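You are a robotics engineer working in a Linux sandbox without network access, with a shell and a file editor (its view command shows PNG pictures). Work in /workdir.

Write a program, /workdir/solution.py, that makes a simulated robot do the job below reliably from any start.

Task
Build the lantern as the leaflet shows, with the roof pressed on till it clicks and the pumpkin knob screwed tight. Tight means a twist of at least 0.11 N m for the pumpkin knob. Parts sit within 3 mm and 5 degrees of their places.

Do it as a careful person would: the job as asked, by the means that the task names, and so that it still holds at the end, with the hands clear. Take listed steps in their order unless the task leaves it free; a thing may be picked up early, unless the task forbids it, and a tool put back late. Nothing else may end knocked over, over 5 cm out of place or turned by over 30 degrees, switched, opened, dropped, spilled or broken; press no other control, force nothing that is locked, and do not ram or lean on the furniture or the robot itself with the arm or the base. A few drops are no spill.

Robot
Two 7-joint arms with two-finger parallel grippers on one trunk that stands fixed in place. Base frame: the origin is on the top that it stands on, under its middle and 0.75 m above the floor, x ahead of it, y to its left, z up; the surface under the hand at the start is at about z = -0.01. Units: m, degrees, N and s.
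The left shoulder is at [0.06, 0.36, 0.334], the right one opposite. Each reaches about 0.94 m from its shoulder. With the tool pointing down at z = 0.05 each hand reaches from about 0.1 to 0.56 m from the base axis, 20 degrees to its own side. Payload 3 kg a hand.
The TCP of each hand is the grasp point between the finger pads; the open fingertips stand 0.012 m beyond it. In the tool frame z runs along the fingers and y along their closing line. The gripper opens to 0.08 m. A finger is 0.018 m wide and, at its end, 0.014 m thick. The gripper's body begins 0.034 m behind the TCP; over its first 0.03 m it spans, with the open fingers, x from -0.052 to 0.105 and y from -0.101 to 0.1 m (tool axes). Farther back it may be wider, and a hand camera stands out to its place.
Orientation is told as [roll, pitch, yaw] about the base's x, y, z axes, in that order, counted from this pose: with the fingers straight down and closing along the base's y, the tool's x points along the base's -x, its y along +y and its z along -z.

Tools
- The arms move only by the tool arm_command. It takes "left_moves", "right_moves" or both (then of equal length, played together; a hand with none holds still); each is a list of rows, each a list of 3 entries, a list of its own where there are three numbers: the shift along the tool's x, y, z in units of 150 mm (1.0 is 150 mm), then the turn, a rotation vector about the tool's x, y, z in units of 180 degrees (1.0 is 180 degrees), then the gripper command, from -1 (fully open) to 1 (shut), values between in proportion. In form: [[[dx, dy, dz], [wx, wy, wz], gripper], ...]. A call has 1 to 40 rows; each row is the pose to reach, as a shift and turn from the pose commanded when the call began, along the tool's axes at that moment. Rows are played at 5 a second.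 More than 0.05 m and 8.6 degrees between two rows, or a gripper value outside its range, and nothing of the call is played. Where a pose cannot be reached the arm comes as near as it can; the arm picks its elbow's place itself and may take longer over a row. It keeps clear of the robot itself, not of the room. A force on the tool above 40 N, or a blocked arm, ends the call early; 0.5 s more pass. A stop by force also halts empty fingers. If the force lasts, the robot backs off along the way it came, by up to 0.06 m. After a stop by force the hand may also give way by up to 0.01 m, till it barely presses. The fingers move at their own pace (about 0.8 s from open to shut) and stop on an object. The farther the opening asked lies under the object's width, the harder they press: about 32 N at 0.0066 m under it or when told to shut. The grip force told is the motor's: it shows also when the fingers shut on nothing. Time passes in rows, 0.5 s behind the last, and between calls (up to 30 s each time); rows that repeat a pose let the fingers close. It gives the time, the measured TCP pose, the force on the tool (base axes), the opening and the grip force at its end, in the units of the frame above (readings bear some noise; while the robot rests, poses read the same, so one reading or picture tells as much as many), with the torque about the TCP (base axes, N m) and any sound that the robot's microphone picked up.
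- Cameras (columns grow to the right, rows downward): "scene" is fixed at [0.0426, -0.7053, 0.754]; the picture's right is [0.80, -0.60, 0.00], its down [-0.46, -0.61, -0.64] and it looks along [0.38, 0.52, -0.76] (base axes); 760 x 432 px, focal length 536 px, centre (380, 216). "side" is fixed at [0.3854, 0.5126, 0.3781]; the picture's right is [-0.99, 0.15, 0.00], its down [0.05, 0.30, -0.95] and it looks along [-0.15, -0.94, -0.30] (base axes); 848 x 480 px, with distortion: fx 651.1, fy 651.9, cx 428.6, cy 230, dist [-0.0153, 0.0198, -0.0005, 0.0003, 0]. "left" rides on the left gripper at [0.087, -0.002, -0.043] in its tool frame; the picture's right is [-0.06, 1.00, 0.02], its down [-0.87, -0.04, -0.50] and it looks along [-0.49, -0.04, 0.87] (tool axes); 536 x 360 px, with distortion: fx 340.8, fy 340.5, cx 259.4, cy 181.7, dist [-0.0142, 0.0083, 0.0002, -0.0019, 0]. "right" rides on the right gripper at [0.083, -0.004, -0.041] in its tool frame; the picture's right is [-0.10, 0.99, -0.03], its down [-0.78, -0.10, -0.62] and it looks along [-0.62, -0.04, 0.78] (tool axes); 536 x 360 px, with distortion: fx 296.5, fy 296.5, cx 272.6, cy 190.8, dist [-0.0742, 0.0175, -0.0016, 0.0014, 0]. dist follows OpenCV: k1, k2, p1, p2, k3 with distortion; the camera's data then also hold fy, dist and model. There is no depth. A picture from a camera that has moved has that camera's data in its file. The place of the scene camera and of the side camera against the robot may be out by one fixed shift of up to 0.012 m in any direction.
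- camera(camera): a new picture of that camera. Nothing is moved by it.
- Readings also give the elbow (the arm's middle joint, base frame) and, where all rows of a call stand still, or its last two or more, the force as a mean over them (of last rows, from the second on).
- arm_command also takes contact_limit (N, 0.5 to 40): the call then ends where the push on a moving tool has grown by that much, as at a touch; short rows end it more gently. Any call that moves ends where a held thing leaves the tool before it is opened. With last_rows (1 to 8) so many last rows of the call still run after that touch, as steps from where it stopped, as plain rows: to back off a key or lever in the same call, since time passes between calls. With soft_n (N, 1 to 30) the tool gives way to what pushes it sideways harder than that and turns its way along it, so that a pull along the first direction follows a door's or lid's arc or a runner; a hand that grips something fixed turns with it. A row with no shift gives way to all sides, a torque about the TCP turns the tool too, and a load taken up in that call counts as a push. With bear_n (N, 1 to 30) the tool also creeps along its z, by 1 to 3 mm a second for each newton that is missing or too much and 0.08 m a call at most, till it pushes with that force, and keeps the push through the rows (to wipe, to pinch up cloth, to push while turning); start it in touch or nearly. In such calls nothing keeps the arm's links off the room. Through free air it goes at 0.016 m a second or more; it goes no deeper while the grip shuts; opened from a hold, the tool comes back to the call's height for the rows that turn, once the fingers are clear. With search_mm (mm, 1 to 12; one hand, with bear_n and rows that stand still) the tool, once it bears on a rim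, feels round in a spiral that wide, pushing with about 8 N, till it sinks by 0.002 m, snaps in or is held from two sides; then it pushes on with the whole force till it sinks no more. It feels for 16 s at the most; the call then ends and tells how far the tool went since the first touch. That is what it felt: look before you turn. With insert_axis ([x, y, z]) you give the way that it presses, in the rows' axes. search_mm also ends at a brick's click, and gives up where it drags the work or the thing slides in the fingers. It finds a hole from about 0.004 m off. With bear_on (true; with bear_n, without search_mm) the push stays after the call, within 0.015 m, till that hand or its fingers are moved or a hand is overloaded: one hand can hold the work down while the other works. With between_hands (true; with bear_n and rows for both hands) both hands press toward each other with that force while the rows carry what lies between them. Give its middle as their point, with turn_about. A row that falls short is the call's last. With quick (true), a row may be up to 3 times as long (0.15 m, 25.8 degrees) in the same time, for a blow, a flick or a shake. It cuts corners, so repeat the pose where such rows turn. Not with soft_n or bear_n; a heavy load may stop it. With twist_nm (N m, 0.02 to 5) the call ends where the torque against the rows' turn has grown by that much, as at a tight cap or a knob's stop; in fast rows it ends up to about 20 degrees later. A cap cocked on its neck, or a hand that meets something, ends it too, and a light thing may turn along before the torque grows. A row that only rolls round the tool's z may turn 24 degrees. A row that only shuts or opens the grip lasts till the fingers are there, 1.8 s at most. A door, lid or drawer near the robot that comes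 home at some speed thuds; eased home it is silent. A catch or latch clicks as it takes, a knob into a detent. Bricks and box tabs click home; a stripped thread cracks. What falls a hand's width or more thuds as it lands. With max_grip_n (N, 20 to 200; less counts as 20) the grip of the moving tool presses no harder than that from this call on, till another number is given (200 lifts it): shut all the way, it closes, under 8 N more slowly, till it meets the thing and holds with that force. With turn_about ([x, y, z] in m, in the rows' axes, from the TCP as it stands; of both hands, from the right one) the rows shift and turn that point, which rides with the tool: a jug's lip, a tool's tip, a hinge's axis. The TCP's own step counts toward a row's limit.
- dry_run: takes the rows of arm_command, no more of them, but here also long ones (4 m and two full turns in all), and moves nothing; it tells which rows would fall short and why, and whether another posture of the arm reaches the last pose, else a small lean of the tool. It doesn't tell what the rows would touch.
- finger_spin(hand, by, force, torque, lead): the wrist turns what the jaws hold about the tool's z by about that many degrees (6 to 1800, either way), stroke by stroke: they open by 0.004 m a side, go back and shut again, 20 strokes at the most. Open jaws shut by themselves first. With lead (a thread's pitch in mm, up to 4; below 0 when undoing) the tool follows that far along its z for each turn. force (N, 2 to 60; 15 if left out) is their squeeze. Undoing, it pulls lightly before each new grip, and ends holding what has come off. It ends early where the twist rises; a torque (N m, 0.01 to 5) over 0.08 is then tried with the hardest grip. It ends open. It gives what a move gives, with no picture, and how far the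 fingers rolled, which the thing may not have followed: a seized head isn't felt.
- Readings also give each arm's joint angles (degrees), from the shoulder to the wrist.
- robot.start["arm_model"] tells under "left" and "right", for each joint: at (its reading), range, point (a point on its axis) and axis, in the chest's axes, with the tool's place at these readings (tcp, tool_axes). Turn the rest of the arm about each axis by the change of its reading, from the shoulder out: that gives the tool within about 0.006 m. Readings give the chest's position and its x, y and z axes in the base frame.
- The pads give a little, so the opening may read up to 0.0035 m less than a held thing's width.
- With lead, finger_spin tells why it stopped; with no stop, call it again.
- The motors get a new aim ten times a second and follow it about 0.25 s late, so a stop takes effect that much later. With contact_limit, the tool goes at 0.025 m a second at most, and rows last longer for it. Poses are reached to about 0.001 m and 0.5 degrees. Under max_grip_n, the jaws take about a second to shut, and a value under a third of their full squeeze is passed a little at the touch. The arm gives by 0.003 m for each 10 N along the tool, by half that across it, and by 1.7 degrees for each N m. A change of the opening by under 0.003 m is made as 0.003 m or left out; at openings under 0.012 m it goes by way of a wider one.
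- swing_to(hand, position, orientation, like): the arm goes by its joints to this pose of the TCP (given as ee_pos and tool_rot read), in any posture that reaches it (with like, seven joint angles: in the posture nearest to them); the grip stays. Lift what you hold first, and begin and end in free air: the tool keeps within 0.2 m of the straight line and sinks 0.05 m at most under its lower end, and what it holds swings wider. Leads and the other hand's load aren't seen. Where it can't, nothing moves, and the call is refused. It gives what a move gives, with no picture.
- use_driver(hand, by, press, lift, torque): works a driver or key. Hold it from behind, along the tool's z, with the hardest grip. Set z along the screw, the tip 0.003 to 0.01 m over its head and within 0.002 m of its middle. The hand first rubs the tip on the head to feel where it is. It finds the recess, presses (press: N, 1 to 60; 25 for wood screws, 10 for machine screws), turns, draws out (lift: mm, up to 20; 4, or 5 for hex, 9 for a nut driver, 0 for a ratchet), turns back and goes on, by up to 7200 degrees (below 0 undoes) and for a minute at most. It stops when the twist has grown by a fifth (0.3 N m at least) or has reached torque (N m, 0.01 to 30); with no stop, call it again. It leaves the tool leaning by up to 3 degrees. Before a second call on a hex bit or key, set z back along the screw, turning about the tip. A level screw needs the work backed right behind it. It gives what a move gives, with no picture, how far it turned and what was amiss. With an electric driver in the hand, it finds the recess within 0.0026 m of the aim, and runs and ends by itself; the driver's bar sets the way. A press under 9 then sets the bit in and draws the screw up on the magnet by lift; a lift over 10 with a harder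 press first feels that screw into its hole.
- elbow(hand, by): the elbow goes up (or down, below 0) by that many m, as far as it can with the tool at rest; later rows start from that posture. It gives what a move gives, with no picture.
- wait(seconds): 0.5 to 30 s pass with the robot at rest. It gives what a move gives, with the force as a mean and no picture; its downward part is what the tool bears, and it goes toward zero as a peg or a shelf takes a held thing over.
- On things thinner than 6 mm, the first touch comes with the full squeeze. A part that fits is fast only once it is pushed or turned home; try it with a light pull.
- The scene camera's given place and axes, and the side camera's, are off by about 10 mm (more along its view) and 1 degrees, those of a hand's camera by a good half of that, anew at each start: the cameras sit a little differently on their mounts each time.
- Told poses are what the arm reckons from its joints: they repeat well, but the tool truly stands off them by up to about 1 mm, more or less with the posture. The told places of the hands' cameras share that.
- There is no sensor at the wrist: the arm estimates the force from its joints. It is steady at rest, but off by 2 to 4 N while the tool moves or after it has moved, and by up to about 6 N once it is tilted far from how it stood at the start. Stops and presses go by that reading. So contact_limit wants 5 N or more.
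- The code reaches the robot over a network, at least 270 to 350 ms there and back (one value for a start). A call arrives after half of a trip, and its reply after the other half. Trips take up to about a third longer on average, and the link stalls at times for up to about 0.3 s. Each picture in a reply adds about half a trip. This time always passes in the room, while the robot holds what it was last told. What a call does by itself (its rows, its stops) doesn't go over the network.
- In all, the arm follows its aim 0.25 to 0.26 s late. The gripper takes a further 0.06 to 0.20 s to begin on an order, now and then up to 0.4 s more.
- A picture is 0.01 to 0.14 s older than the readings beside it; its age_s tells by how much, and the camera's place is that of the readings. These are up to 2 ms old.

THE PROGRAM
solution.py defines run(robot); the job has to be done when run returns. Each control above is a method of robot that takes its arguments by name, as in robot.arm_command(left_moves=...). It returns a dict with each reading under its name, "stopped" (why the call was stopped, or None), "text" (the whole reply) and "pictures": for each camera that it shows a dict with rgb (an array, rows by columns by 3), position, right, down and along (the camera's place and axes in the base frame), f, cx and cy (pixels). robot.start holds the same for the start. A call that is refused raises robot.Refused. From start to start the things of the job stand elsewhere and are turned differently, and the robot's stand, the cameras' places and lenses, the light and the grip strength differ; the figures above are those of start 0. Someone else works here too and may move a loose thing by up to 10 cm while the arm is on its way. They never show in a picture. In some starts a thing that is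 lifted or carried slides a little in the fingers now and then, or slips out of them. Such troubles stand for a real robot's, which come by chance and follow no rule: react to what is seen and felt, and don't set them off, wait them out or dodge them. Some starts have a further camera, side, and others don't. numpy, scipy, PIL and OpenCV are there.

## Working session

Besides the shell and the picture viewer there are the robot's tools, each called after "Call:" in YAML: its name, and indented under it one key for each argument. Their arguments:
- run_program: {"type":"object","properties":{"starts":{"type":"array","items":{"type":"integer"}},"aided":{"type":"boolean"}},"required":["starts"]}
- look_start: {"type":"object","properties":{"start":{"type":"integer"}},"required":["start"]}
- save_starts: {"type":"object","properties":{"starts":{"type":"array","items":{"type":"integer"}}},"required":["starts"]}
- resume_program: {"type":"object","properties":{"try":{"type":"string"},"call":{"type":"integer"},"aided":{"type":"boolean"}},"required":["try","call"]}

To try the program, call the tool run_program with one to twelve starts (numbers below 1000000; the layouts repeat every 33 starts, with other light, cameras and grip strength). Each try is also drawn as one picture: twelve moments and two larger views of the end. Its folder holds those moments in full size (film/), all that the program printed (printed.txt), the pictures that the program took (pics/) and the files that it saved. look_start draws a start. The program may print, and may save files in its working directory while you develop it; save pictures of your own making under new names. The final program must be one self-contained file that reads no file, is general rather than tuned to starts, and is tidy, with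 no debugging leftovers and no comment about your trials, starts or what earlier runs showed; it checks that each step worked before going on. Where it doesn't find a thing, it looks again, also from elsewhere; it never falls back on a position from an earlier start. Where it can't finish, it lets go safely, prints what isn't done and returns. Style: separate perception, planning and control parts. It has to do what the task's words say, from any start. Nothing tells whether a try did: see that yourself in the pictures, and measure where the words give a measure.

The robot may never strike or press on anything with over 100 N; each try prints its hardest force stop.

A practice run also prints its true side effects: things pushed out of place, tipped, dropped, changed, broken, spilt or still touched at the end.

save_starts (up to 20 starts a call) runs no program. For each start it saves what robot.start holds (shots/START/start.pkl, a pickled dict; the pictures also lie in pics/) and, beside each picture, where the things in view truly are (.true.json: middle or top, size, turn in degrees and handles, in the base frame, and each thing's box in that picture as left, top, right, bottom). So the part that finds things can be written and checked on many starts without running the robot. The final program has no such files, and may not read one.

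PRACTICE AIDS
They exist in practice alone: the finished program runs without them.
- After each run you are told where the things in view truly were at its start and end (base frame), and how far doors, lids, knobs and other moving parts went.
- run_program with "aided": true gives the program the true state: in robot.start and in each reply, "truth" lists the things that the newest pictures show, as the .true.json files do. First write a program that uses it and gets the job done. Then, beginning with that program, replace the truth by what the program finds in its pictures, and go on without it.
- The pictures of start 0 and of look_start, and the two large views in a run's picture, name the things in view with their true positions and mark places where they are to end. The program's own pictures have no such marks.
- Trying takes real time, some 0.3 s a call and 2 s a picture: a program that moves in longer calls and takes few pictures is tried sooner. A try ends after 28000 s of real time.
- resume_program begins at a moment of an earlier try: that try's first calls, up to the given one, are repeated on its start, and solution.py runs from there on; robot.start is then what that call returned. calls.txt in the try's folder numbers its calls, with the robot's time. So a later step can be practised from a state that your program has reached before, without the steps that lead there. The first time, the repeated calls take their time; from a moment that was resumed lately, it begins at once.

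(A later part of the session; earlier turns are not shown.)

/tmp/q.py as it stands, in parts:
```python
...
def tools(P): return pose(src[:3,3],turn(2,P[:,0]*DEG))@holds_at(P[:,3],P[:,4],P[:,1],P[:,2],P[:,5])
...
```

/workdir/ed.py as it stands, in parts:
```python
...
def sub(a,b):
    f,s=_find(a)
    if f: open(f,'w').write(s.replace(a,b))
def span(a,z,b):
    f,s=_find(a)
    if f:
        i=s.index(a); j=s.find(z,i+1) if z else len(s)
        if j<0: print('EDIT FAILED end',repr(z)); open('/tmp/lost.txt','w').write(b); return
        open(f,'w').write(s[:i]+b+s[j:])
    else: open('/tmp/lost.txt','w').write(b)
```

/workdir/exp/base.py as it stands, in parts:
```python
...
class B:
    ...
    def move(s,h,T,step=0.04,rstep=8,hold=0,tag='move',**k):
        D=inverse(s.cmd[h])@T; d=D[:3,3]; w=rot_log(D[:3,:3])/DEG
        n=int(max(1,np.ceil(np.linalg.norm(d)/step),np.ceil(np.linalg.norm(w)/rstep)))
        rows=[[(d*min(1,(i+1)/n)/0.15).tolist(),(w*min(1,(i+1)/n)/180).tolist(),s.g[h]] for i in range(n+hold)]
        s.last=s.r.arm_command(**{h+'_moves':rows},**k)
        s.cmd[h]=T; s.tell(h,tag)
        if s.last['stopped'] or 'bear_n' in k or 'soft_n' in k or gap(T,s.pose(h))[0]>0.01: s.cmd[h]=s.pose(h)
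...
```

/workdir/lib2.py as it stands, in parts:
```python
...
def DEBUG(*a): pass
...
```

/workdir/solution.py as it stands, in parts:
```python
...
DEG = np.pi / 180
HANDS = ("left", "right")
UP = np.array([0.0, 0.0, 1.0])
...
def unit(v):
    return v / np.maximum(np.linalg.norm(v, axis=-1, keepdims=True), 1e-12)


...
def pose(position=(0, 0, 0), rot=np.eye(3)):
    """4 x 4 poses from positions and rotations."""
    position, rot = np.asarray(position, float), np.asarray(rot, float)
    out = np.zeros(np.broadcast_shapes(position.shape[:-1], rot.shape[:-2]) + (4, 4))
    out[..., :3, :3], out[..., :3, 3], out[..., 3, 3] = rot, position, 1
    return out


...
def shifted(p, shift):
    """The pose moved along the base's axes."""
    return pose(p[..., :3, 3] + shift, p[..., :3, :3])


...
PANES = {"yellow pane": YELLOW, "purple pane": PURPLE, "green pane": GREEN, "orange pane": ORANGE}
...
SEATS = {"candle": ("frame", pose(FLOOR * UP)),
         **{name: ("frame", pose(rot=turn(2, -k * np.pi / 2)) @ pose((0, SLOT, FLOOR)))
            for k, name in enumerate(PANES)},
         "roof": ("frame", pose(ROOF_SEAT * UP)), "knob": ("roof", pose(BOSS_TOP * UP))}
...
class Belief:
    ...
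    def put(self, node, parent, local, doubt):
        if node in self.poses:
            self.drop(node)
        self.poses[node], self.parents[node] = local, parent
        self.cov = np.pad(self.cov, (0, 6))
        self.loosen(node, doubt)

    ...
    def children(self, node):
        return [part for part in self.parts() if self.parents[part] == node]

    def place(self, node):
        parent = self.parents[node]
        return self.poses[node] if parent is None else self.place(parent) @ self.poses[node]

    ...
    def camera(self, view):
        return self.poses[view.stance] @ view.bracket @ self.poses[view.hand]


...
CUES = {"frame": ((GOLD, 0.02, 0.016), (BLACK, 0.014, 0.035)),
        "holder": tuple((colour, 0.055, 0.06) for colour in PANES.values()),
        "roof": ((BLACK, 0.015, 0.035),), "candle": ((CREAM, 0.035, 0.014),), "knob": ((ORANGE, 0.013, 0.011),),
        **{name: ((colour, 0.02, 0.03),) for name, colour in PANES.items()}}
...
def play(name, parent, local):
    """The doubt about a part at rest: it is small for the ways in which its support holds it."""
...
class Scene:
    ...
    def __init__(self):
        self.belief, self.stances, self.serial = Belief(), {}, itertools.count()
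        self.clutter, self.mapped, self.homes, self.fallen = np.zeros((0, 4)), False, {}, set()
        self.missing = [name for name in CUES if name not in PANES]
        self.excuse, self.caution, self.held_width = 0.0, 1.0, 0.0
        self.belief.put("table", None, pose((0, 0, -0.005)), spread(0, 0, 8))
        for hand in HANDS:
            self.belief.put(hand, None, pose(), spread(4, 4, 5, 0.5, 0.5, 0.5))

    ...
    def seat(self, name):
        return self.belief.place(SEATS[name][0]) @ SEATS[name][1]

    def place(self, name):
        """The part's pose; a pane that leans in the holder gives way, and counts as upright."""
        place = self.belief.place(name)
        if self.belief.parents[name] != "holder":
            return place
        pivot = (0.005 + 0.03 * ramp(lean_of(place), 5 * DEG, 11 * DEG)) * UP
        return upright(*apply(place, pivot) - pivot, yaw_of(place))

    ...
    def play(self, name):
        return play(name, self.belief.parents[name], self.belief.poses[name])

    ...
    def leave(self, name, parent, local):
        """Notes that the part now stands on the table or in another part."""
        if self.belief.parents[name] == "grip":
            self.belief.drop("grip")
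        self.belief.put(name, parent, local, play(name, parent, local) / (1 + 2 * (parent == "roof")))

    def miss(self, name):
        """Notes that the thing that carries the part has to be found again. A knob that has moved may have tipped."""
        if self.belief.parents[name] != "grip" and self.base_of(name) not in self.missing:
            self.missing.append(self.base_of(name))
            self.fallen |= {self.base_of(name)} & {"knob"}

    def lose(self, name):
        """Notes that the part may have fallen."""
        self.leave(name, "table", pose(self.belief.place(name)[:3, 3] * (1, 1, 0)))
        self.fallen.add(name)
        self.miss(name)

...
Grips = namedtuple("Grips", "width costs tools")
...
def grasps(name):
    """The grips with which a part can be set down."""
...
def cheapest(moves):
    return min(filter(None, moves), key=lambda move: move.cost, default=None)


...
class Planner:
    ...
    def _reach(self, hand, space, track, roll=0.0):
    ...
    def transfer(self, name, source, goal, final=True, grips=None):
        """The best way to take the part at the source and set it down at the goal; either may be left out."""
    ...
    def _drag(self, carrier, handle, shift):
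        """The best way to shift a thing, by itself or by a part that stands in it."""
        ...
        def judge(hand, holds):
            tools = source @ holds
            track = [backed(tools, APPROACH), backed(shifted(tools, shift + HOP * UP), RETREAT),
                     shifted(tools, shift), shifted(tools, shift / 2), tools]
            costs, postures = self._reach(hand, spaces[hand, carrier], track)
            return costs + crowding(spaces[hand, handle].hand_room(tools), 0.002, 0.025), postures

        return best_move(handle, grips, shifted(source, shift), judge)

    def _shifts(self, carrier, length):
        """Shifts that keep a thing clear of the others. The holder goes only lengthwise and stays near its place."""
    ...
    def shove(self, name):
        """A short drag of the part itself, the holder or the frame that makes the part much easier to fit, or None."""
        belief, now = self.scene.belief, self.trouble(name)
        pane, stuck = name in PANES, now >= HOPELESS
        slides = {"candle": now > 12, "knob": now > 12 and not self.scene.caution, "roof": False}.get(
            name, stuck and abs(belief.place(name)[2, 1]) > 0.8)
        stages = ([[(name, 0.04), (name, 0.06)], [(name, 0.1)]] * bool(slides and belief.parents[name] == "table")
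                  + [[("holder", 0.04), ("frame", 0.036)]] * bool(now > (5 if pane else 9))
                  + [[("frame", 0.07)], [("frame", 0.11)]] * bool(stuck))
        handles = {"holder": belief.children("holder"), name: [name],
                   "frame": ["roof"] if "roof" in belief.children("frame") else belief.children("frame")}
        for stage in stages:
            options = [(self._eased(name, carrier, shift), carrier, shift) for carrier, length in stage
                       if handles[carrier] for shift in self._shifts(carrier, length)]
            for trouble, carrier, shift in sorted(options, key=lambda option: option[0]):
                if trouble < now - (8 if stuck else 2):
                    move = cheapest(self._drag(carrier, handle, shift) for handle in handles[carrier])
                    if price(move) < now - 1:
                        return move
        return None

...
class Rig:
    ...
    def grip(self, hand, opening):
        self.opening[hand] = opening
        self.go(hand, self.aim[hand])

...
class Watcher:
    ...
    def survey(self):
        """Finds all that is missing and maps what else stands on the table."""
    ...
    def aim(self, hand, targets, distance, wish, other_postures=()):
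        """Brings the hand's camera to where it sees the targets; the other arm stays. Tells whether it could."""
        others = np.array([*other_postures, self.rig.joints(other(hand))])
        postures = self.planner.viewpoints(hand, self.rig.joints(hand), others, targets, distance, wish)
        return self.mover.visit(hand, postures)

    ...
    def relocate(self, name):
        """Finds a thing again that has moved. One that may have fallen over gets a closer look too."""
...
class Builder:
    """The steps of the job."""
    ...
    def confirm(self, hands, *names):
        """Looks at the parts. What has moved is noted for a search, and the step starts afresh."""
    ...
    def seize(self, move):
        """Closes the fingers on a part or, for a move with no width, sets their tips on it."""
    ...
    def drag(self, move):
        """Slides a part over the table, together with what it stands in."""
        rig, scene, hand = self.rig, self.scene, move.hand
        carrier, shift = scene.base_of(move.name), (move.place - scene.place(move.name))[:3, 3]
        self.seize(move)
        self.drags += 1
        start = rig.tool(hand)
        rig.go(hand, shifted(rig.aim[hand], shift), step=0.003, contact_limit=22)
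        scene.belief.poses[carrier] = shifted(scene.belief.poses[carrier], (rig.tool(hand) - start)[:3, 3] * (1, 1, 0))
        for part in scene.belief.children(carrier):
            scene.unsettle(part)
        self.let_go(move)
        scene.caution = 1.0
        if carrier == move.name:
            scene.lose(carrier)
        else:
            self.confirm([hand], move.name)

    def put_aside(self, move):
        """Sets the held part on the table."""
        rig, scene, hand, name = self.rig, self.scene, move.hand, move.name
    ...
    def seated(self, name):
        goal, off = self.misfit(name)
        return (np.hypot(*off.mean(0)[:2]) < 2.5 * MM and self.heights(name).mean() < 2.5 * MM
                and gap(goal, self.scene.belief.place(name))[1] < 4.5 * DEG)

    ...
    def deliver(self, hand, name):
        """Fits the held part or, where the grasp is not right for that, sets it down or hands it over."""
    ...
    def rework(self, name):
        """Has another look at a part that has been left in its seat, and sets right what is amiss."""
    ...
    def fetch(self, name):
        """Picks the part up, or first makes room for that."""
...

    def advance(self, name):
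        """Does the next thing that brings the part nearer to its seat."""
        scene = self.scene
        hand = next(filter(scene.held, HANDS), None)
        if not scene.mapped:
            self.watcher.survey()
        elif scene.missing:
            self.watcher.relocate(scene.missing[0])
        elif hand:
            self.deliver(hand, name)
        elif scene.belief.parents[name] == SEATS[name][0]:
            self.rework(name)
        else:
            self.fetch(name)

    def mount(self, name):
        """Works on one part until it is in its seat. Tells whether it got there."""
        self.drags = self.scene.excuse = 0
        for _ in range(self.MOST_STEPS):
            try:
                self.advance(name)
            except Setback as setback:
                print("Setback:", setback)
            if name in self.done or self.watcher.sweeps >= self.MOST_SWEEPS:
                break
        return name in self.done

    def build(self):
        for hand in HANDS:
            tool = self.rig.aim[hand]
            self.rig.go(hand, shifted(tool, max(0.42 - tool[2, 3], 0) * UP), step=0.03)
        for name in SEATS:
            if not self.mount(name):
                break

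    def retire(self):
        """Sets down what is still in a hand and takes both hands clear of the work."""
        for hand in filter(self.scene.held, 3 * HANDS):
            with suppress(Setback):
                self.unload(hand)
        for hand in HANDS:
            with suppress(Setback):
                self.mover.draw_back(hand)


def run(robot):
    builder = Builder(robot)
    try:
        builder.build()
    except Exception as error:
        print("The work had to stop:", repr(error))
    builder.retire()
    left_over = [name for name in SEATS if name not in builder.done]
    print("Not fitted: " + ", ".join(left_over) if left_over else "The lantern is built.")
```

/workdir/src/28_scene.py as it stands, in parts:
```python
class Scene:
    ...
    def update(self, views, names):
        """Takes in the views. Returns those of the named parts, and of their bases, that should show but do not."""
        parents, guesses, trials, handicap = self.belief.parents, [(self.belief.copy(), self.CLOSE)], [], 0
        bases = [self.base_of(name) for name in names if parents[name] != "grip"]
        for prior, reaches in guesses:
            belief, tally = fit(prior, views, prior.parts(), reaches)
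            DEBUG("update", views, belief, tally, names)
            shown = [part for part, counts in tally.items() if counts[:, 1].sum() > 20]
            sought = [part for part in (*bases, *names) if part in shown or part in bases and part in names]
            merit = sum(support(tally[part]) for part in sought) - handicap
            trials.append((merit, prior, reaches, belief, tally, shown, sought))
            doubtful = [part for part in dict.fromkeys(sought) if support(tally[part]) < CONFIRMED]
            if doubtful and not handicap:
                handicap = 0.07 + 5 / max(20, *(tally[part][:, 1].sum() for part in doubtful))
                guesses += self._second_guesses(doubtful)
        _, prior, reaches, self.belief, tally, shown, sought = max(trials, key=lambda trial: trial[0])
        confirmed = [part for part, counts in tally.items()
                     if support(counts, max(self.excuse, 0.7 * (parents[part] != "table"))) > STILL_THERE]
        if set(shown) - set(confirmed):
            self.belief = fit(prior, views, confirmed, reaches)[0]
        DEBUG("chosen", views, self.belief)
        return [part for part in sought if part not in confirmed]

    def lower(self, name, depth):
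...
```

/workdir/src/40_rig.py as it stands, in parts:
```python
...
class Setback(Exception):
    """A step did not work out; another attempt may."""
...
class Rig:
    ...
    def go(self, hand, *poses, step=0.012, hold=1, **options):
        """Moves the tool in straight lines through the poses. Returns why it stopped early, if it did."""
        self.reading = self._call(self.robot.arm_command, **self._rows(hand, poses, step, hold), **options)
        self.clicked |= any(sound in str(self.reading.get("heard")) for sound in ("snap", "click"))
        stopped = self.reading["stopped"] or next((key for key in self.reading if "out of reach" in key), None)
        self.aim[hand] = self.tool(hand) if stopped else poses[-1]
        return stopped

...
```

```bash
cd /workdir && cat ed.py && cat > /tmp/e.py <<'EOF'
from ed import *
sub('''            costs, postures = self._reach(hand, spaces[hand, carrier], track)
''','''            costs, postures = self._reach(hand, spaces[hand, carrier], track)
            if (carrier, handle) == ("frame", "candle"):  # pulled across the closing line, it tips out of its ring
                costs += np.where(abs(tools[..., :3, 1] @ unit(shift)) > np.cos(8 * DEG), 3, np.inf)
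''')
sub('''        self.missing = [name for name in CUES if name not in PANES]
''','''        self.missing, self.suspect = [name for name in CUES if name not in PANES], set()
''')
sub('''        self.belief.put(name, parent, local, play(name, parent, local) / (1 + 2 * (parent == "roof")))
''','''        self.belief.put(name, parent, local, play(name, parent, local) / (1 + 2 * (parent == "roof")))
        self.suspect.discard(name)
''')
sub('''        DEBUG("chosen", views, self.belief)
''','''        DEBUG("chosen", views, self.belief)
        self.suspect = (self.suspect | set(shown)) - set(confirmed)
''')
sub('''            scene.lose(carrier)
        else:
''','''            scene.lose(carrier)
        elif move.name == "candle":
            scene.miss(carrier)
            scene.suspect.add(move.name)
        else:
''')
span('''    def advance(self, name):''','''    def retire(self):''','''    def advance(self, name):
        """Does the next thing that brings the part nearer to its seat. The lantern stays open if the candle is amiss."""
        scene = self.scene
        hand = next(filter(scene.held, HANDS), None)
        if not scene.mapped:
            self.watcher.survey()
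        elif scene.missing:
            self.watcher.relocate(scene.missing[0])
        elif hand:
            self.deliver(hand, name)
        elif scene.belief.parents[name] == SEATS[name][0]:
            self.rework(name)
        elif "candle" in scene.suspect & set(self.done) and "roof" not in self.done:
            self.done.remove("candle")
            scene.lose("candle")
            raise Setback("the candle may have left its seat")
        else:
            self.fetch(name)

    def left_over(self):
        return [name for name in SEATS if name not in self.done]

    def mount(self, name):
        """Works on a part for as long as it is the first that is left over. Tells whether that came to an end."""
        self.drags = self.scene.excuse = 0
        for _ in range(self.MOST_STEPS):
            DEBUG("step", name, self)
            try:
                self.advance(name)
            except Setback as setback:
                print("Setback:", setback)
            if name not in self.left_over()[:1]:
                return True
            if self.watcher.sweeps >= self.MOST_SWEEPS:
                break
        return False

    def build(self):
        for hand in HANDS:
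            tool = self.rig.aim[hand]
            self.rig.go(hand, shifted(tool, max(0.42 - tool[2, 3], 0) * UP), step=0.03)
        for _ in range(4 * len(SEATS)):
            if not self.left_over() or not self.mount(self.left_over()[0]):
                break

''')
sub('''    left_over = [name for name in SEATS if name not in builder.done]
    print("Not fitted: " + ", ".join(left_over) if left_over else "The lantern is built.")''','''    print("Not fitted: " + ", ".join(builder.left_over()) if builder.left_over() else "The lantern is built.")''')
EOF
PYTHONPATH=. python3 /tmp/e.py; ./mk; awk 'length>120' solution.py; diff old/final_052.py solution.py | head -120; cat src/40_rig.py
```

```text
import glob
def _find(a):
    hits=[f for f in glob.glob('/workdir/src/*.py')+['/workdir/exp/dev.py'] for _ in range(open(f).read().count(a))]
    if len(hits)!=1: print('EDIT FAILED',len(hits),repr(a[:90])); return None,None
    return hits[0],open(hits[0]).read()
def sub(a,b):
    f,s=_find(a)
    if f: open(f,'w').write(s.replace(a,b))
def span(a,z,b):
    f,s=_find(a)
    if f:
        i=s.index(a); j=s.find(z,i+1) if z else len(s)
        if j<0: print('EDIT FAILED end',repr(z)); open('/tmp/lost.txt','w').write(b); return
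        open(f,'w').write(s[:i]+b+s[j:])
    else: open('/tmp/lost.txt','w').write(b)
        """Does the next thing that brings the part nearer to its seat. The lantern stays open if the candle is amiss."""
1105c1105
<         self.missing = [name for name in CUES if name not in PANES]
---
>         self.missing, self.suspect = [name for name in CUES if name not in PANES], set()
1172a1173
>         self.suspect.discard(name)
1227a1229
>         self.suspect = (self.suspect | set(shown)) - set(confirmed)
1804a1807,1808
>             if (carrier, handle) == ("frame", "candle"):  # pulled across the closing line, it tips out of its ring
>                 costs += np.where(abs(tools[..., :3, 1] @ unit(shift)) > np.cos(8 * DEG), 3, np.inf)
2293a2298,2300
>         elif move.name == "candle":
>             scene.miss(carrier)
>             scene.suspect.add(move.name)
2544c2551
<         """Does the next thing that brings the part nearer to its seat."""
---
>         """Does the next thing that brings the part nearer to its seat. The lantern stays open if the candle is amiss."""
2554a2562,2565
>         elif "candle" in scene.suspect & set(self.done) and "roof" not in self.done:
>             self.done.remove("candle")
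>             scene.lose("candle")
>             raise Setback("the candle may have left its seat")
2557a2569,2571
>     def left_over(self):
>         return [name for name in SEATS if name not in self.done]
> 
2559c2573
<         """Works on one part until it is in its seat. Tells whether it got there."""
---
>         """Works on a part for as long as it is the first that is left over. Tells whether that came to an end."""
2566c2580,2582
<             if name in self.done or self.watcher.sweeps >= self.MOST_SWEEPS:
---
>             if name not in self.left_over()[:1]:
>                 return True
>             if self.watcher.sweeps >= self.MOST_SWEEPS:
2568c2584
<         return name in self.done
---
>         return False
2574,2575c2590,2591
<         for name in SEATS:
<             if not self.mount(name):
---
>         for _ in range(4 * len(SEATS)):
>             if not self.left_over() or not self.mount(self.left_over()[0]):
2595,2596c2611
<     left_over = [name for name in SEATS if name not in builder.done]
<     print("Not fitted: " + ", ".join(left_over) if left_over else "The lantern is built.")
---
>     print("Not fitted: " + ", ".join(builder.left_over()) if builder.left_over() else "The lantern is built.")
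# ======================================================================================
# CONTROL
# ======================================================================================

class Setback(Exception):
    """A step did not work out; another attempt may."""


class NoWay(Setback):
    """An arm cannot get to where it should go."""


class Rig:
    """The robot's calls, in poses and metres."""

    GIVE = 0.0003  # metres for each newton along the tool

    def __init__(self, robot):
        self.robot, self.reading, self.clicked = robot, robot.start, False
        self.arms = {hand: Arm(hand, robot.start) for hand in HANDS}
        self.aim = {hand: self.tool(hand) for hand in HANDS}
        self.opening = {hand: self.width(hand) for hand in HANDS}

    def tool(self, hand):
        return tool_pose(self.reading, hand)

    def joints(self, hand):
        return self.arms[hand].from_reading(self.reading[hand + "_joint angles"])

    def width(self, hand):
        return self.reading[hand + "_gripper_width"]

    def elbow(self, hand):
        return np.array(self.reading[hand + "_elbow"])

    def force(self, hand):
        return np.array(self.reading[hand + "_contact_force"])

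    def balls(self):
        return np.vstack([TRUNK] + [rows for hand, arm in self.arms.items()
                                   for rows in (arm.foot, arm.balls(self.joints(hand), arm.gripper(self.width(hand))))])

    def rest(self, seconds=0.5):
        self.reading = self.robot.wait(seconds=seconds)

    def picture(self, hand):
        return self.robot.camera(camera=hand)["pictures"][hand]

    def _rows(self, hand, poses, step, hold):
        here, axes = self.aim[hand], self.aim[hand][:3, :3]
        rows, last, grip = [], np.zeros(6), float(np.clip(1 - self.opening[hand] / 0.04, -1, 1))
        for target in poses:
            move = np.append((target[:3, 3] - here[:3, 3]) @ axes, rot_log(axes.T @ target[:3, :3]))
            count = max(np.linalg.norm((move - last)[:3]) / step, np.linalg.norm((move - last)[3:]) / (8 * DEG))
            rows += list(np.linspace(last, move, int(count) + 2)[1:])
            last = move
        return {hand + "_moves": [[(row[:3] / 0.15).tolist(), (row[3:] / np.pi).tolist(), grip]
                                  for row in rows + [last] * hold]}

    def _call(self, control, **arguments):
        try:
            return control(**arguments)
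        except self.robot.Refused as refusal:
            raise Setback(f"the robot refused: {refusal}") from None

    def can_go(self, hand, *poses):
        reply = self._call(self.robot.dry_run, **self._rows(hand, poses, 0.02, 0))
        return not any("fall short" in key for key in reply)

    def go(self, hand, *poses, step=0.012, hold=1, **options):
        """Moves the tool in straight lines through the poses. Returns why it stopped early, if it did."""
        self.reading = self._call(self.robot.arm_command, **self._rows(hand, poses, step, hold), **options)
        self.clicked |= any(sound in str(self.reading.get("heard")) for sound in ("snap", "click"))
        stopped = self.reading["stopped"] or next((key for key in self.reading if "out of reach" in key), None)
        self.aim[hand] = self.tool(hand) if stopped else poses[-1]
        return stopped

    def grip(self, hand, opening):
        self.opening[hand] = opening
        self.go(hand, self.aim[hand])

    def swing(self, hand, stops):
        """Moves the joints straight through the postures. Returns the posture that it could not pass, if any."""
        arm, path = self.arms[hand], [self.joints(hand)]
        for stop in stops:
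            path += list(np.linspace(path[-1], stop, int(abs(stop - path[-1])[:6].max() / (70 * DEG)) + 2)[1:])
        for last, q in zip(path, path[1:]):
            tool = arm.tool(q)
            angles = Rotation.from_matrix(tool[:3, :3] @ TOOL_DOWN).as_euler("xyz", degrees=True)
            try:
                self.reading = self.robot.swing_to(hand=hand, position=tool[:3, 3].tolist(),
                                                   orientation=angles.tolist(), like=arm.to_reading(q).tolist())
            except self.robot.Refused:
                return (last + q) / 2
            self.aim[hand] = self.tool(hand)
            if self.reading["stopped"]:
                raise Setback(f"a swing fell short: {self.reading['stopped']}")
            if gap(self.tool(hand), tool)[0] > 0.01 or abs(self.joints(hand) - q)[[1, 3, 5]].max() > 12 * DEG:
                return (last + q) / 2
            self.aim[hand] = tool
        return None
```

```bash
cd /workdir && cp old/src_052/*.py src/ && cat > /tmp/e.py <<'EOF'
from ed import *
sub('''            costs, postures = self._reach(hand, spaces[hand, carrier], track)
''','''            costs, postures = self._reach(hand, spaces[hand, carrier], track)
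            if (carrier, handle) == ("frame", "candle"):  # pulled across the closing line, it tips out of its ring
                costs += np.where(abs(tools[..., :3, 1] @ unit(shift)) > np.cos(8 * DEG), 0, np.inf)
''')
sub('''        handles = {"holder": belief.children("holder"), name: [name],
                   "frame": ["roof"] if "roof" in belief.children("frame") else belief.children("frame")}
''','''        fitted = [[part for part in belief.children("frame") if part in kind] for kind in (["roof"], PANES, ["candle"])]
        handles = {"holder": belief.children("holder"), "frame": next(filter(None, fitted), []), name: [name]}
''')
sub('''        self.missing = [name for name in CUES if name not in PANES]
''','''        self.missing = [name for name in CUES if name not in PANES]
        self.unseen = set()  # the parts that did not show when they last should have
''')
sub('''        DEBUG("chosen", views, self.belief)
''','''        DEBUG("chosen", views, self.belief)
        self.unseen = (self.unseen | set(shown)) - set(confirmed)
''')
sub('''    def build(self):
''','''    def check_candle(self):
        """Fits the candle again if later work has upset it. Tells whether it is in its seat."""
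        if "candle" not in self.scene.unseen and self.seated("candle"):
            return True
        print("Setback: the candle may have left its seat")
        self.done.remove("candle")
        self.scene.lose("candle")
        return self.mount("candle")

    def build(self):
''')
sub('''            if not self.mount(name):
''','''            if not self.mount(name) or name in PANES and not self.check_candle():
''')
EOF
PYTHONPATH=. python3 /tmp/e.py; ./mk; awk 'length>120' solution.py
cat > exp/x5.py <<'EOF'

def _run(robot):
    B=Builder(robot); sc,P=B.scene,B.planner
    seed=int(abs(np.sum(robot.start['pictures']['left']['position']))*1e5)
    mode=['tip','tip','tip','false','tip','aligned'][seed%6]; after=list(PANES)[seed//6%4] if mode!='aligned' else 'candle'
    print('EXPERIMENT',mode,after)
    for hand in HANDS:
        tool = B.rig.aim[hand]; B.rig.go(hand, shifted(tool, max(0.42 - tool[2, 3], 0) * UP), step=0.03)
    def truth():
        for h in HANDS:
            for t in robot.camera(camera=h).get('truth',[]):
                if t['name'] in('battery candle','lantern frame'): print('TRUTH',t['name'],t.get('middle'))
    for name in list(SEATS)[:5]:
        if not B.mount(name): break
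        if name==after and mode=='aligned':
            m=cheapest(P._drag('frame','candle',s) for s in P._shifts('frame',.07)); DEBUG('plan','shove',m)
            if m:
                truth(); print('EXPERIMENT shift',(m.place-sc.place('candle'))[:3,3])
                try: B.drag(m)
                except Setback as e: print('Setback:',e)
                truth()
        if name==after and mode=='false': sc.unseen.add('candle')
        if name==after and mode=='tip':
            way=unit((sc.place(list(PANES)[seed//24%(seed//6%4+1)])-sc.place('frame'))[:3,3]*(1,1,0))
            g=grasps('candle'); keep=abs((sc.place('candle')@g.tools[0])[:,:3,1]@way)<.14
            m=P.transfer('candle',sc.place('candle'),None,grips=Grips(g.width,g.costs[:1],g.tools[:1,keep])); DEBUG('plan','tip',m)
            B.seize(m); foot=pose(sc.place('candle')[:3,3]+.019*way); start=B.rig.aim[m.hand]
            tilt=lambda a:shifted(start,.004*UP)
            B.rig.grip(m.hand,.06); B.rig.go(m.hand,shifted(start,.05*UP)); B.rig.grip(m.hand,0)
            B.rig.go(m.hand,shifted(start,.05*UP-.033*way),shifted(start,.011*UP-.033*way),step=.004,contact_limit=10)
            B.rig.go(m.hand,shifted(start,.011*UP-.02*way),shifted(start,.02*UP+.006*way),step=.002,contact_limit=10)
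            B.rig.go(m.hand,shifted(B.rig.aim[m.hand],.08*UP),step=.005); B.rig.grip(m.hand,.05); truth()
            try: B.confirm([m.hand],'frame')
            except Setback as e: print('Setback:',e)
        if name in PANES:
            print('EXPERIMENT check',name,sc.unseen,B.seated('candle'))
            if not B.check_candle(): break
    B.retire(); print('The done',B.done)
EOF
./mk exp/dev.py exp/x5.py
```

```text
(no output)
```

Call:
run_program:
  starts: [314,330,331,332,333,335,337,338]
  aided: true

```text
start 314: the program ran to its end; ended at 480 s after 286 calls; force stops 0; side effects: none; picture: runs/053_start314/film.png
truly, at the start (base frame, m): lantern frame middle [0.305, -0.522, 0.04], turned 17.0 degrees; battery candle middle [0.122, -0.562, 0.029], turned -174.0 degrees; orange pane middle [0.362, -0.355, 0.038], turned 52.0 degrees; green pane middle [0.289, -0.299, 0.038], turned -128.0 degrees; purple pane middle [0.253, -0.271, 0.038], turned -128.0 degrees; yellow pane middle [0.329, -0.33, 0.038], turned 52.0 degrees; lantern roof middle [0.352, -0.727, 0.025], turned 178.0 degrees; pumpkin knob middle [0.143, -0.731, 0.008], turned -103.0 degrees; spider leaflet middle [0.617, 0.092, 0.126], turned -90.0 degrees; lantern leaflet middle [0.582, -0.459, 0.126], turned -90.0 degrees; sweet dish middle [0.453, -0.088, 0.008], turned 96.0 degrees; pane holder middle [0.309, -0.314, 0.003], turned -128.0 degrees; thumb knob middle [0.462, -0.215, 0.013], turned 92.0 degrees; green spider leg middle [0.357, -0.121, 0.026], turned -90.0 degrees; green spider leg middle [0.315, -0.121, 0.026], turned -90.0 degrees
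truly, at the end (base frame, m): lantern frame middle [0.305, -0.522, 0.04], turned 17.0 degrees; battery candle middle [0.306, -0.522, 0.043], turned -156.0 degrees; orange pane middle [0.362, -0.355, 0.038], turned 52.0 degrees; green pane middle [0.319, -0.567, 0.046], turned -163.0 degrees; purple pane middle [0.351, -0.508, 0.046], turned 107.0 degrees; yellow pane middle [0.291, -0.475, 0.046], turned 17.0 degrees; lantern roof middle [0.352, -0.727, 0.025], turned 178.0 degrees; pumpkin knob middle [0.143, -0.731, 0.008], turned -103.0 degrees; pane holder middle [0.309, -0.314, 0.003], turned -128.0 degrees; thumb knob middle [0.462, -0.215, 0.013], turned 92.0 degrees; lantern leaflet middle [0.582, -0.459, 0.126], turned -90.0 degrees; green spider leg middle [0.357, -0.121, 0.026], turned -90.0 degrees; green spider leg middle [0.315, -0.121, 0.026], turned -90.0 degrees; green spider leg middle [0.273, -0.121, 0.026], turned -90.0 degrees; skeleton arm middle [0.263, -0.855, 0.089], turned -90.0 degrees; sweet dish middle [0.453, -0.088, 0.008], turned 96.0 degrees

start 330: the program ran to its end; ended at 392 s after 244 calls; force stops 0; side effects: none; picture: runs/053_start330/film.png
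truly, at the start (base frame, m): lantern frame middle [0.297, -0.19, 0.044], turned -95.0 degrees; battery candle middle [0.058, -0.194, 0.034], turned -138.0 degrees; orange pane middle [0.353, 0.052, 0.043], turned 125.0 degrees; green pane middle [0.278, 0.0, 0.043], turned -55.0 degrees; purple pane middle [0.24, -0.026, 0.043], turned -55.0 degrees; yellow pane middle [0.319, 0.029, 0.043], turned 125.0 degrees; lantern roof middle [0.237, -0.386, 0.029], turned -85.0 degrees; pumpkin knob middle [0.332, -0.311, 0.013], turned -142.0 degrees; lantern leaflet middle [0.59, -0.237, 0.131], turned -97.0 degrees; skeleton leaflet middle [0.426, -0.704, 0.131], turned -127.0 degrees; skeleton arm middle [0.221, -0.534, 0.094], turned -95.0 degrees; skeleton arm middle [0.178, -0.531, 0.094], turned -95.0 degrees; thumb knob middle [0.41, 0.111, 0.018], turned 81.0 degrees; limb holder middle [0.177, -0.535, 0.033], turned -95.0 degrees; pane holder middle [0.298, 0.014, 0.007], turned -55.0 degrees; skeleton leg middle [0.102, -0.504, 0.043], turned -95.0 degrees
truly, at the end (base frame, m): lantern frame middle [0.297, -0.19, 0.044], turned -95.0 degrees; battery candle middle [0.297, -0.19, 0.048], turned -142.0 degrees; orange pane middle [0.35, 0.05, 0.043], turned 125.0 degrees; green pane middle [0.277, -0.001, 0.043], turned -55.0 degrees; purple pane middle [0.345, -0.194, 0.051], turned -95.0 degrees; yellow pane middle [0.301, -0.142, 0.051], turned -5.0 degrees; lantern roof middle [0.237, -0.386, 0.029], turned -85.0 degrees; pumpkin knob middle [0.332, -0.311, 0.013], turned -142.0 degrees; lantern leaflet middle [0.59, -0.237, 0.131], turned -97.0 degrees; pane holder middle [0.295, 0.012, 0.007], turned -55.0 degrees; skeleton arm middle [0.221,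 -0.534, 0.094], turned -95.0 degrees; skeleton arm middle [0.178, -0.531, 0.094], turned -95.0 degrees; limb holder middle [0.177, -0.535, 0.033], turned -95.0 degrees; skeleton leg middle [0.102, -0.504, 0.043], turned -95.0 degrees; thumb knob middle [0.41, 0.111, 0.018], turned 81.0 degrees; skeleton leg middle [0.098, -0.552, 0.043], turned -95.0 degrees

start 331: the program ran to its end; ended at 452 s after 293 calls; force stops 0; side effects: none; picture: runs/053_start331/film.png
truly, at the start (base frame, m): lantern frame middle [0.362, -0.481, 0.043], turned -85.0 degrees; battery candle middle [0.449, -0.59, 0.033], turned -3.0 degrees; orange pane middle [0.308, -0.336, 0.042], turned 81.0 degrees; green pane middle [0.403, -0.351, 0.042], turned 81.0 degrees; purple pane middle [0.444, -0.357, 0.042], turned -99.0 degrees; yellow pane middle [0.353, -0.343, 0.042], turned -99.0 degrees; lantern roof middle [0.182, -0.625, 0.028], turned -23.0 degrees; pumpkin knob middle [0.45, -0.464, 0.012], turned 179.0 degrees; spider leaflet middle [0.618, 0.122, 0.13], turned -86.0 degrees; sweet dish middle [0.472, -0.059, 0.011], turned 94.0 degrees; thumb knob middle [0.43, -0.143, 0.017], turned 96.0 degrees; lantern leaflet middle [0.632, -0.407, 0.13], turned -92.0 degrees; green spider leg middle [0.373, -0.109, 0.03], turned -86.0 degrees; pane holder middle [0.378, -0.347, 0.006], turned -99.0 degrees; green spider leg middle [0.331, -0.111, 0.03], turned -86.0 degrees; green leg holder middle [0.308, -0.085, 0.01], turned -86.0 degrees
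truly, at the end (base frame, m): lantern frame middle [0.363, -0.481, 0.043], turned -85.0 degrees; battery candle middle [0.363, -0.48, 0.047], turned 106.0 degrees; orange pane middle [0.307, -0.336, 0.042], turned 81.0 degrees; green pane middle [0.367, -0.529, 0.05], turned 5.0 degrees; purple pane middle [0.41, -0.477, 0.05], turned -85.0 degrees; yellow pane middle [0.358, -0.433, 0.05], turned -175.0 degrees; lantern roof middle [0.182, -0.625, 0.028], turned -23.0 degrees; pumpkin knob middle [0.45, -0.464, 0.012], turned 179.0 degrees; pane holder middle [0.378, -0.347, 0.006], turned -99.0 degrees; lantern leaflet middle [0.632, -0.407, 0.13], turned -92.0 degrees; thumb knob middle [0.43, -0.143, 0.017], turned 96.0 degrees; skeleton arm middle [0.329, -0.847, 0.093], turned -86.0 degrees; green spider leg middle [0.373, -0.109, 0.03], turned -86.0 degrees; skeleton arm middle [0.285, -0.85, 0.093], turned -86.0 degrees; green spider leg middle [0.331, -0.111, 0.03], turned -86.0 degrees; limb holder middle [0.285, -0.854, 0.032], turned -86.0 degrees

start 332: the program ran to its end; ended at 394 s after 258 calls; force stops 0; side effects: none; picture: runs/053_start332/film.png
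truly, at the start (base frame, m): lantern frame middle [0.328, -0.143, 0.043], turned -30.0 degrees; battery candle middle [0.143, -0.075, 0.032], turned 46.0 degrees; orange pane middle [0.27, 0.025, 0.041], turned 84.0 degrees; green pane middle [0.366, 0.015, 0.041], turned 84.0 degrees; purple pane middle [0.407, 0.01, 0.041], turned -96.0 degrees; yellow pane middle [0.316, 0.02, 0.041], turned -96.0 degrees; lantern roof middle [0.332, -0.311, 0.028], turned -100.0 degrees; pumpkin knob middle [0.176, -0.197, 0.011], turned 163.0 degrees; lantern leaflet middle [0.593, -0.085, 0.129], turned -77.0 degrees; skeleton arm middle [0.316, -0.529, 0.092], turned -84.0 degrees; thumb knob middle [0.417, 0.125, 0.016], turned 98.0 degrees; skeleton arm middle [0.272, -0.533, 0.092], turned -84.0 degrees; pane holder middle [0.341, 0.018, 0.006], turned -96.0 degrees; limb holder middle [0.272, -0.537, 0.032], turned -84.0 degrees; green spider leg middle [0.337, 0.211, 0.029], turned -84.0 degrees; sweet dish middle [0.435, 0.253, 0.011], turned 97.0 degrees
truly, at the end (base frame, m): lantern frame middle [0.328, -0.143, 0.043], turned -30.0 degrees; battery candle middle [0.328, -0.143, 0.046], turned 123.0 degrees; orange pane middle [0.27, 0.025, 0.041], turned 84.0 degrees; green pane middle [0.37, -0.167, 0.049], turned 60.0 degrees; purple pane middle [0.352, -0.102, 0.049], turned -29.0 degrees; yellow pane middle [0.286, -0.12, 0.049], turned -120.0 degrees; lantern roof middle [0.332, -0.311, 0.028], turned -100.0 degrees; pumpkin knob middle [0.176, -0.197, 0.011], turned 163.0 degrees; pane holder middle [0.341, 0.018, 0.006], turned -96.0 degrees; lantern leaflet middle [0.593, -0.085, 0.129], turned -77.0 degrees; skeleton arm middle [0.316, -0.529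, 0.092], turned -84.0 degrees; skeleton arm middle [0.272, -0.533, 0.092], turned -84.0 degrees; limb holder middle [0.272, -0.537, 0.032], turned -84.0 degrees; thumb knob middle [0.417, 0.125, 0.016], turned 98.0 degrees; skeleton leg middle [0.194, -0.521, 0.041], turned -84.0 degrees; skeleton leg middle [0.199, -0.569, 0.041], turned -84.0 degrees

start 333: the program ran to its end; ended at 370 s after 227 calls; force stops 0; side effects: none; picture: runs/053_start333/film.png
truly, at the start (base frame, m): lantern frame middle [0.296, -0.17, 0.036], turned 77.0 degrees; battery candle middle [0.126, -0.217, 0.026], turned 129.0 degrees; orange pane middle [0.374, -0.391, 0.035], turned 94.0 degrees; green pane middle [0.237, -0.401, 0.035], turned -86.0 degrees; purple pane middle [0.333, -0.394, 0.035], turned 94.0 degrees; yellow pane middle [0.283, -0.398, 0.035], turned -86.0 degrees; lantern roof middle [0.244, -0.01, 0.021], turned 94.0 degrees; pumpkin knob middle [0.156, -0.127, 0.005], turned 156.0 degrees; lantern leaflet middle [0.541, -0.267, 0.123], turned -91.0 degrees; skeleton arm middle [0.191, -0.557, 0.086], turned -96.0 degrees; pane holder middle [0.308, -0.396, -0.001], turned -86.0 degrees; skeleton leaflet middle [0.397, -0.75, 0.123], turned -46.0 degrees; thumb knob middle [0.421, 0.07, 0.01], turned 35.0 degrees; skeleton arm middle [0.147, -0.553, 0.086], turned -96.0 degrees; green spider leg middle [0.364, 0.162, 0.023], turned -96.0 degrees; limb holder middle [0.146, -0.556, 0.025], turned -96.0 degrees
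truly, at the end (base frame, m): lantern frame middle [0.296, -0.17, 0.036], turned 77.0 degrees; battery candle middle [0.296, -0.17, 0.04], turned 161.0 degrees; orange pane middle [0.373, -0.391, 0.034], turned 94.0 degrees; green pane middle [0.236, -0.4, 0.034], turned -86.0 degrees; purple pane middle [0.306, -0.123, 0.043], turned 167.0 degrees; yellow pane middle [0.249, -0.159, 0.043], turned -103.0 degrees; lantern roof middle [0.244, -0.01, 0.021], turned 94.0 degrees; pumpkin knob middle [0.156, -0.127, 0.005], turned 156.0 degrees; lantern leaflet middle [0.541, -0.267, 0.123], turned -91.0 degrees; pane holder middle [0.309, -0.396, -0.001], turned -86.0 degrees; thumb knob middle [0.421, 0.07, 0.01], turned 35.0 degrees; green spider leg middle [0.322, 0.167, 0.023], turned -96.0 degrees; green spider leg middle [0.364, 0.162, 0.023], turned -96.0 degrees; green spider leg middle [0.281, 0.171, 0.023], turned -96.0 degrees; green spider leg middle [0.239, 0.176, 0.023], turned -96.0 degrees; skeleton arm middle [0.191, -0.557, 0.086], turned -96.0 degrees

start 335: the program ran to its end; ended at 885 s after 527 calls; force stops 0; side effects: none; picture: runs/053_start335/film.png
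truly, at the start (base frame, m): lantern frame middle [0.308, -0.135, 0.044], turned -121.0 degrees; battery candle middle [0.16, -0.119, 0.034], turned -59.0 degrees; orange pane middle [0.353, -0.309, 0.043], turned -98.0 degrees; green pane middle [0.262, -0.295, 0.043], turned 82.0 degrees; purple pane middle [0.303, -0.301, 0.043], turned -98.0 degrees; yellow pane middle [0.399, -0.316, 0.043], turned 82.0 degrees; lantern roof middle [0.222, 0.061, 0.029], turned -7.0 degrees; pumpkin knob middle [0.117, -0.191, 0.013], turned 132.0 degrees; lantern leaflet middle [0.571, -0.126, 0.131], turned -97.0 degrees; skeleton arm middle [0.266, -0.47, 0.094], turned -90.0 degrees; skeleton arm middle [0.222, -0.471, 0.094], turned -90.0 degrees; limb holder middle [0.221, -0.475, 0.033], turned -90.0 degrees; pane holder middle [0.328, -0.305, 0.007], turned 82.0 degrees; skeleton leaflet middle [0.422, -0.663, 0.131], turned -94.0 degrees; thumb knob middle [0.452, 0.15, 0.018], turned 57.0 degrees; skeleton leg middle [0.144, -0.451, 0.043], turned -90.0 degrees
truly, at the end (base frame, m): lantern frame middle [0.308, -0.135, 0.044], turned -121.0 degrees; battery candle middle [0.308, -0.135, 0.048], turned -139.0 degrees; orange pane middle [0.283, -0.176, 0.051], turned -31.0 degrees; green pane middle [0.349, -0.159, 0.051], turned 59.0 degrees; purple pane middle [0.332, -0.094, 0.051], turned 149.0 degrees; yellow pane middle [0.266, -0.111, 0.051], turned 59.0 degrees; lantern roof middle [0.222, 0.061, 0.029], turned -7.0 degrees; pumpkin knob middle [0.117, -0.191, 0.013], turned 132.0 degrees; pane holder middle [0.328, -0.305, 0.007], turned 82.0 degrees; lantern leaflet middle [0.571, -0.126, 0.131], turned -97.0 degrees; skeleton arm middle [0.266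, -0.47, 0.094], turned -90.0 degrees; thumb knob middle [0.452, 0.15, 0.018], turned 57.0 degrees; skeleton arm middle [0.222, -0.471, 0.094], turned -90.0 degrees; skeleton leg middle [0.144, -0.451, 0.043], turned -90.0 degrees; limb holder middle [0.221, -0.475, 0.033], turned -90.0 degrees; skeleton leg middle [0.145, -0.499, 0.043], turned -90.0 degrees

start 337: the program ran to its end; ended at 1113 s after 635 calls; force stops 0; side effects: none; picture: runs/053_start337/film.png
truly, at the start (base frame, m): lantern frame middle [0.314, -0.271, 0.04], turned -94.0 degrees; battery candle middle [0.175, -0.244, 0.03], turned -42.0 degrees; orange pane middle [0.328, -0.017, 0.039], turned 120.0 degrees; green pane middle [0.248, -0.063, 0.039], turned -60.0 degrees; purple pane middle [0.292, -0.038, 0.039], turned 120.0 degrees; yellow pane middle [0.208, -0.086, 0.039], turned -60.0 degrees; lantern roof middle [0.298, -0.439, 0.025], turned -88.0 degrees; pumpkin knob middle [0.162, -0.45, 0.009], turned -123.0 degrees; lantern leaflet middle [0.569, -0.221, 0.127], turned -88.0 degrees; thumb knob middle [0.454, 0.043, 0.014], turned 99.0 degrees; skeleton arm middle [0.23, -0.632, 0.09], turned -90.0 degrees; sweet dish middle [0.427, 0.134, 0.009], turned 88.0 degrees; green spider leg middle [0.331, 0.101, 0.027], turned -90.0 degrees; skeleton arm middle [0.186, -0.632, 0.09], turned -90.0 degrees; pane holder middle [0.27, -0.05, 0.003], turned -60.0 degrees; skeleton leaflet middle [0.434, -0.816, 0.127], turned -133.0 degrees
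truly, at the end (base frame, m): lantern frame middle [0.314, -0.271, 0.04], turned -94.0 degrees; battery candle middle [0.314, -0.27, 0.044], turned 52.0 degrees; orange pane middle [0.267, -0.267, 0.047], turned -94.0 degrees; green pane middle [0.312, -0.319, 0.047], turned 176.0 degrees; purple pane middle [0.362, -0.273, 0.047], turned 86.0 degrees; yellow pane middle [0.317, -0.222, 0.047], turned 176.0 degrees; lantern roof middle [0.298, -0.439, 0.025], turned -88.0 degrees; pumpkin knob middle [0.162, -0.45, 0.009], turned -123.0 degrees; pane holder middle [0.27, -0.05, 0.003], turned -59.0 degrees; skeleton arm middle [0.23, -0.632, 0.09], turned -90.0 degrees; lantern leaflet middle [0.569, -0.221, 0.127], turned -88.0 degrees; skeleton arm middle [0.186, -0.632, 0.09], turned -90.0 degrees; limb holder middle [0.185, -0.635, 0.029], turned -90.0 degrees; skeleton leg middle [0.109, -0.611, 0.039], turned -90.0 degrees; green spider leg middle [0.289, 0.102, 0.027], turned -89.0 degrees; green spider leg middle [0.247, 0.102, 0.027], turned -90.0 degrees

start 338: the program ran to its end; ended at 573 s after 331 calls; force stops 0; side effects: none; picture: runs/053_start338/film.png
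truly, at the start (base frame, m): lantern frame middle [0.303, -0.141, 0.042], turned 98.0 degrees; battery candle middle [0.078, -0.141, 0.031], turned -23.0 degrees; orange pane middle [0.237, -0.009, 0.04], turned 97.0 degrees; green pane middle [0.374, 0.007, 0.04], turned -83.0 degrees; purple pane middle [0.333, 0.002, 0.04], turned 97.0 degrees; yellow pane middle [0.28, -0.004, 0.04], turned -83.0 degrees; lantern roof middle [0.338, -0.4, 0.027], turned 178.0 degrees; pumpkin knob middle [0.169, -0.209, 0.01], turned -137.0 degrees; skeleton arm middle [0.303, -0.553, 0.091], turned -85.0 degrees; skeleton arm middle [0.259, -0.557, 0.091], turned -85.0 degrees; lantern leaflet middle [0.57, -0.097, 0.128], turned -80.0 degrees; limb holder middle [0.259, -0.561, 0.031], turned -85.0 degrees; skeleton leg middle [0.18, -0.545, 0.04], turned -85.0 degrees; skeleton leg middle [0.185, -0.592, 0.04], turned -85.0 degrees; skeleton leaflet middle [0.506, -0.683, 0.128], turned -78.0 degrees; thumb knob middle [0.366, 0.096, 0.015], turned 110.0 degrees
truly, at the end (base frame, m): lantern frame middle [0.303, -0.141, 0.042], turned 98.0 degrees; battery candle middle [0.303, -0.141, 0.045], turned -91.0 degrees; orange pane middle [0.237, -0.01, 0.04], turned 97.0 degrees; green pane middle [0.31, -0.188, 0.048], turned -172.0 degrees; purple pane middle [0.35, -0.134, 0.048], turned -82.0 degrees; yellow pane middle [0.296, -0.094, 0.048], turned 8.0 degrees; lantern roof middle [0.338, -0.4, 0.027], turned 178.0 degrees; pumpkin knob middle [0.169, -0.209, 0.01], turned -137.0 degrees; skeleton arm middle [0.303, -0.553, 0.091], turned -85.0 degrees; skeleton arm middle [0.259, -0.557, 0.091], turned -85.0 degrees; pane holder middle [0.306, -0.001, 0.005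], turned -83.0 degrees; limb holder middle [0.259, -0.561, 0.031], turned -85.0 degrees; skeleton leg middle [0.18, -0.545, 0.04], turned -85.0 degrees; lantern leaflet middle [0.57, -0.097, 0.128], turned -80.0 degrees; skeleton leg middle [0.185, -0.592, 0.04], turned -85.0 degrees; thumb knob middle [0.366, 0.096, 0.015], turned 110.0 degrees
```

```bash
cd /workdir && for d in runs/053_*; do echo "== $d"; grep "^EXPER\|^TRUTH\|^Setback\|^CRASH\|^The" $d/printed.txt | uniq -c | cut -c5-130 | head -24; done
```

```text
== runs/053_start314
  1 EXPERIMENT tip green pane
  1 EXPERIMENT check yellow pane set() True
  1 EXPERIMENT check purple pane set() True
  1 CRASH Traceback (most recent call last):
== runs/053_start330
  1 EXPERIMENT tip purple pane
  1 EXPERIMENT check yellow pane set() True
  1 Setback: the purple pane slipped out of the fingers
  1 CRASH Traceback (most recent call last):
== runs/053_start331
  1 EXPERIMENT tip green pane
  1 EXPERIMENT check yellow pane set() True
  1 EXPERIMENT check purple pane set() True
  1 CRASH Traceback (most recent call last):
== runs/053_start332
  1 EXPERIMENT tip green pane
  1 EXPERIMENT check yellow pane set() True
  1 EXPERIMENT check purple pane set() True
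  1 CRASH Traceback (most recent call last):
== runs/053_start333
  1 EXPERIMENT tip purple pane
  1 EXPERIMENT check yellow pane set() True
  1 CRASH Traceback (most recent call last):
== runs/053_start335
  1 EXPERIMENT tip yellow pane
  1 TRUTH lantern frame None
  1 TRUTH battery candle None
  1 TRUTH lantern frame None
  1 TRUTH battery candle None
  1 EXPERIMENT check yellow pane {'candle'} True
  1 Setback: the candle may have left its seat
  3 Setback: the candle met something on the way to its seat
  1 EXPERIMENT check purple pane set() True
  1 EXPERIMENT check green pane set() True
  1 EXPERIMENT check orange pane set() True
  1 The done ['yellow pane', 'candle', 'purple pane', 'green pane', 'orange pane']
== runs/053_start337
  1 EXPERIMENT tip yellow pane
  1 TRUTH lantern frame None
  1 TRUTH battery candle None
  1 TRUTH lantern frame None
  1 TRUTH battery candle None
  1 EXPERIMENT check yellow pane {'candle'} True
  1 Setback: the candle may have left its seat
  3 Setback: the candle met something on the way to its seat
  1 Setback: the purple pane slipped out of the fingers
  1 EXPERIMENT check purple pane {'orange pane', 'green pane'} True
  1 EXPERIMENT check green pane {'orange pane'} True
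  2 Setback: the orange pane was not where it had been
  1 EXPERIMENT check orange pane set() True
  1 The done ['yellow pane', 'candle', 'purple pane', 'green pane', 'orange pane']
== runs/053_start338
  1 EXPERIMENT tip green pane
  1 EXPERIMENT check yellow pane set() True
  1 EXPERIMENT check purple pane set() True
  1 CRASH Traceback (most recent call last):
```

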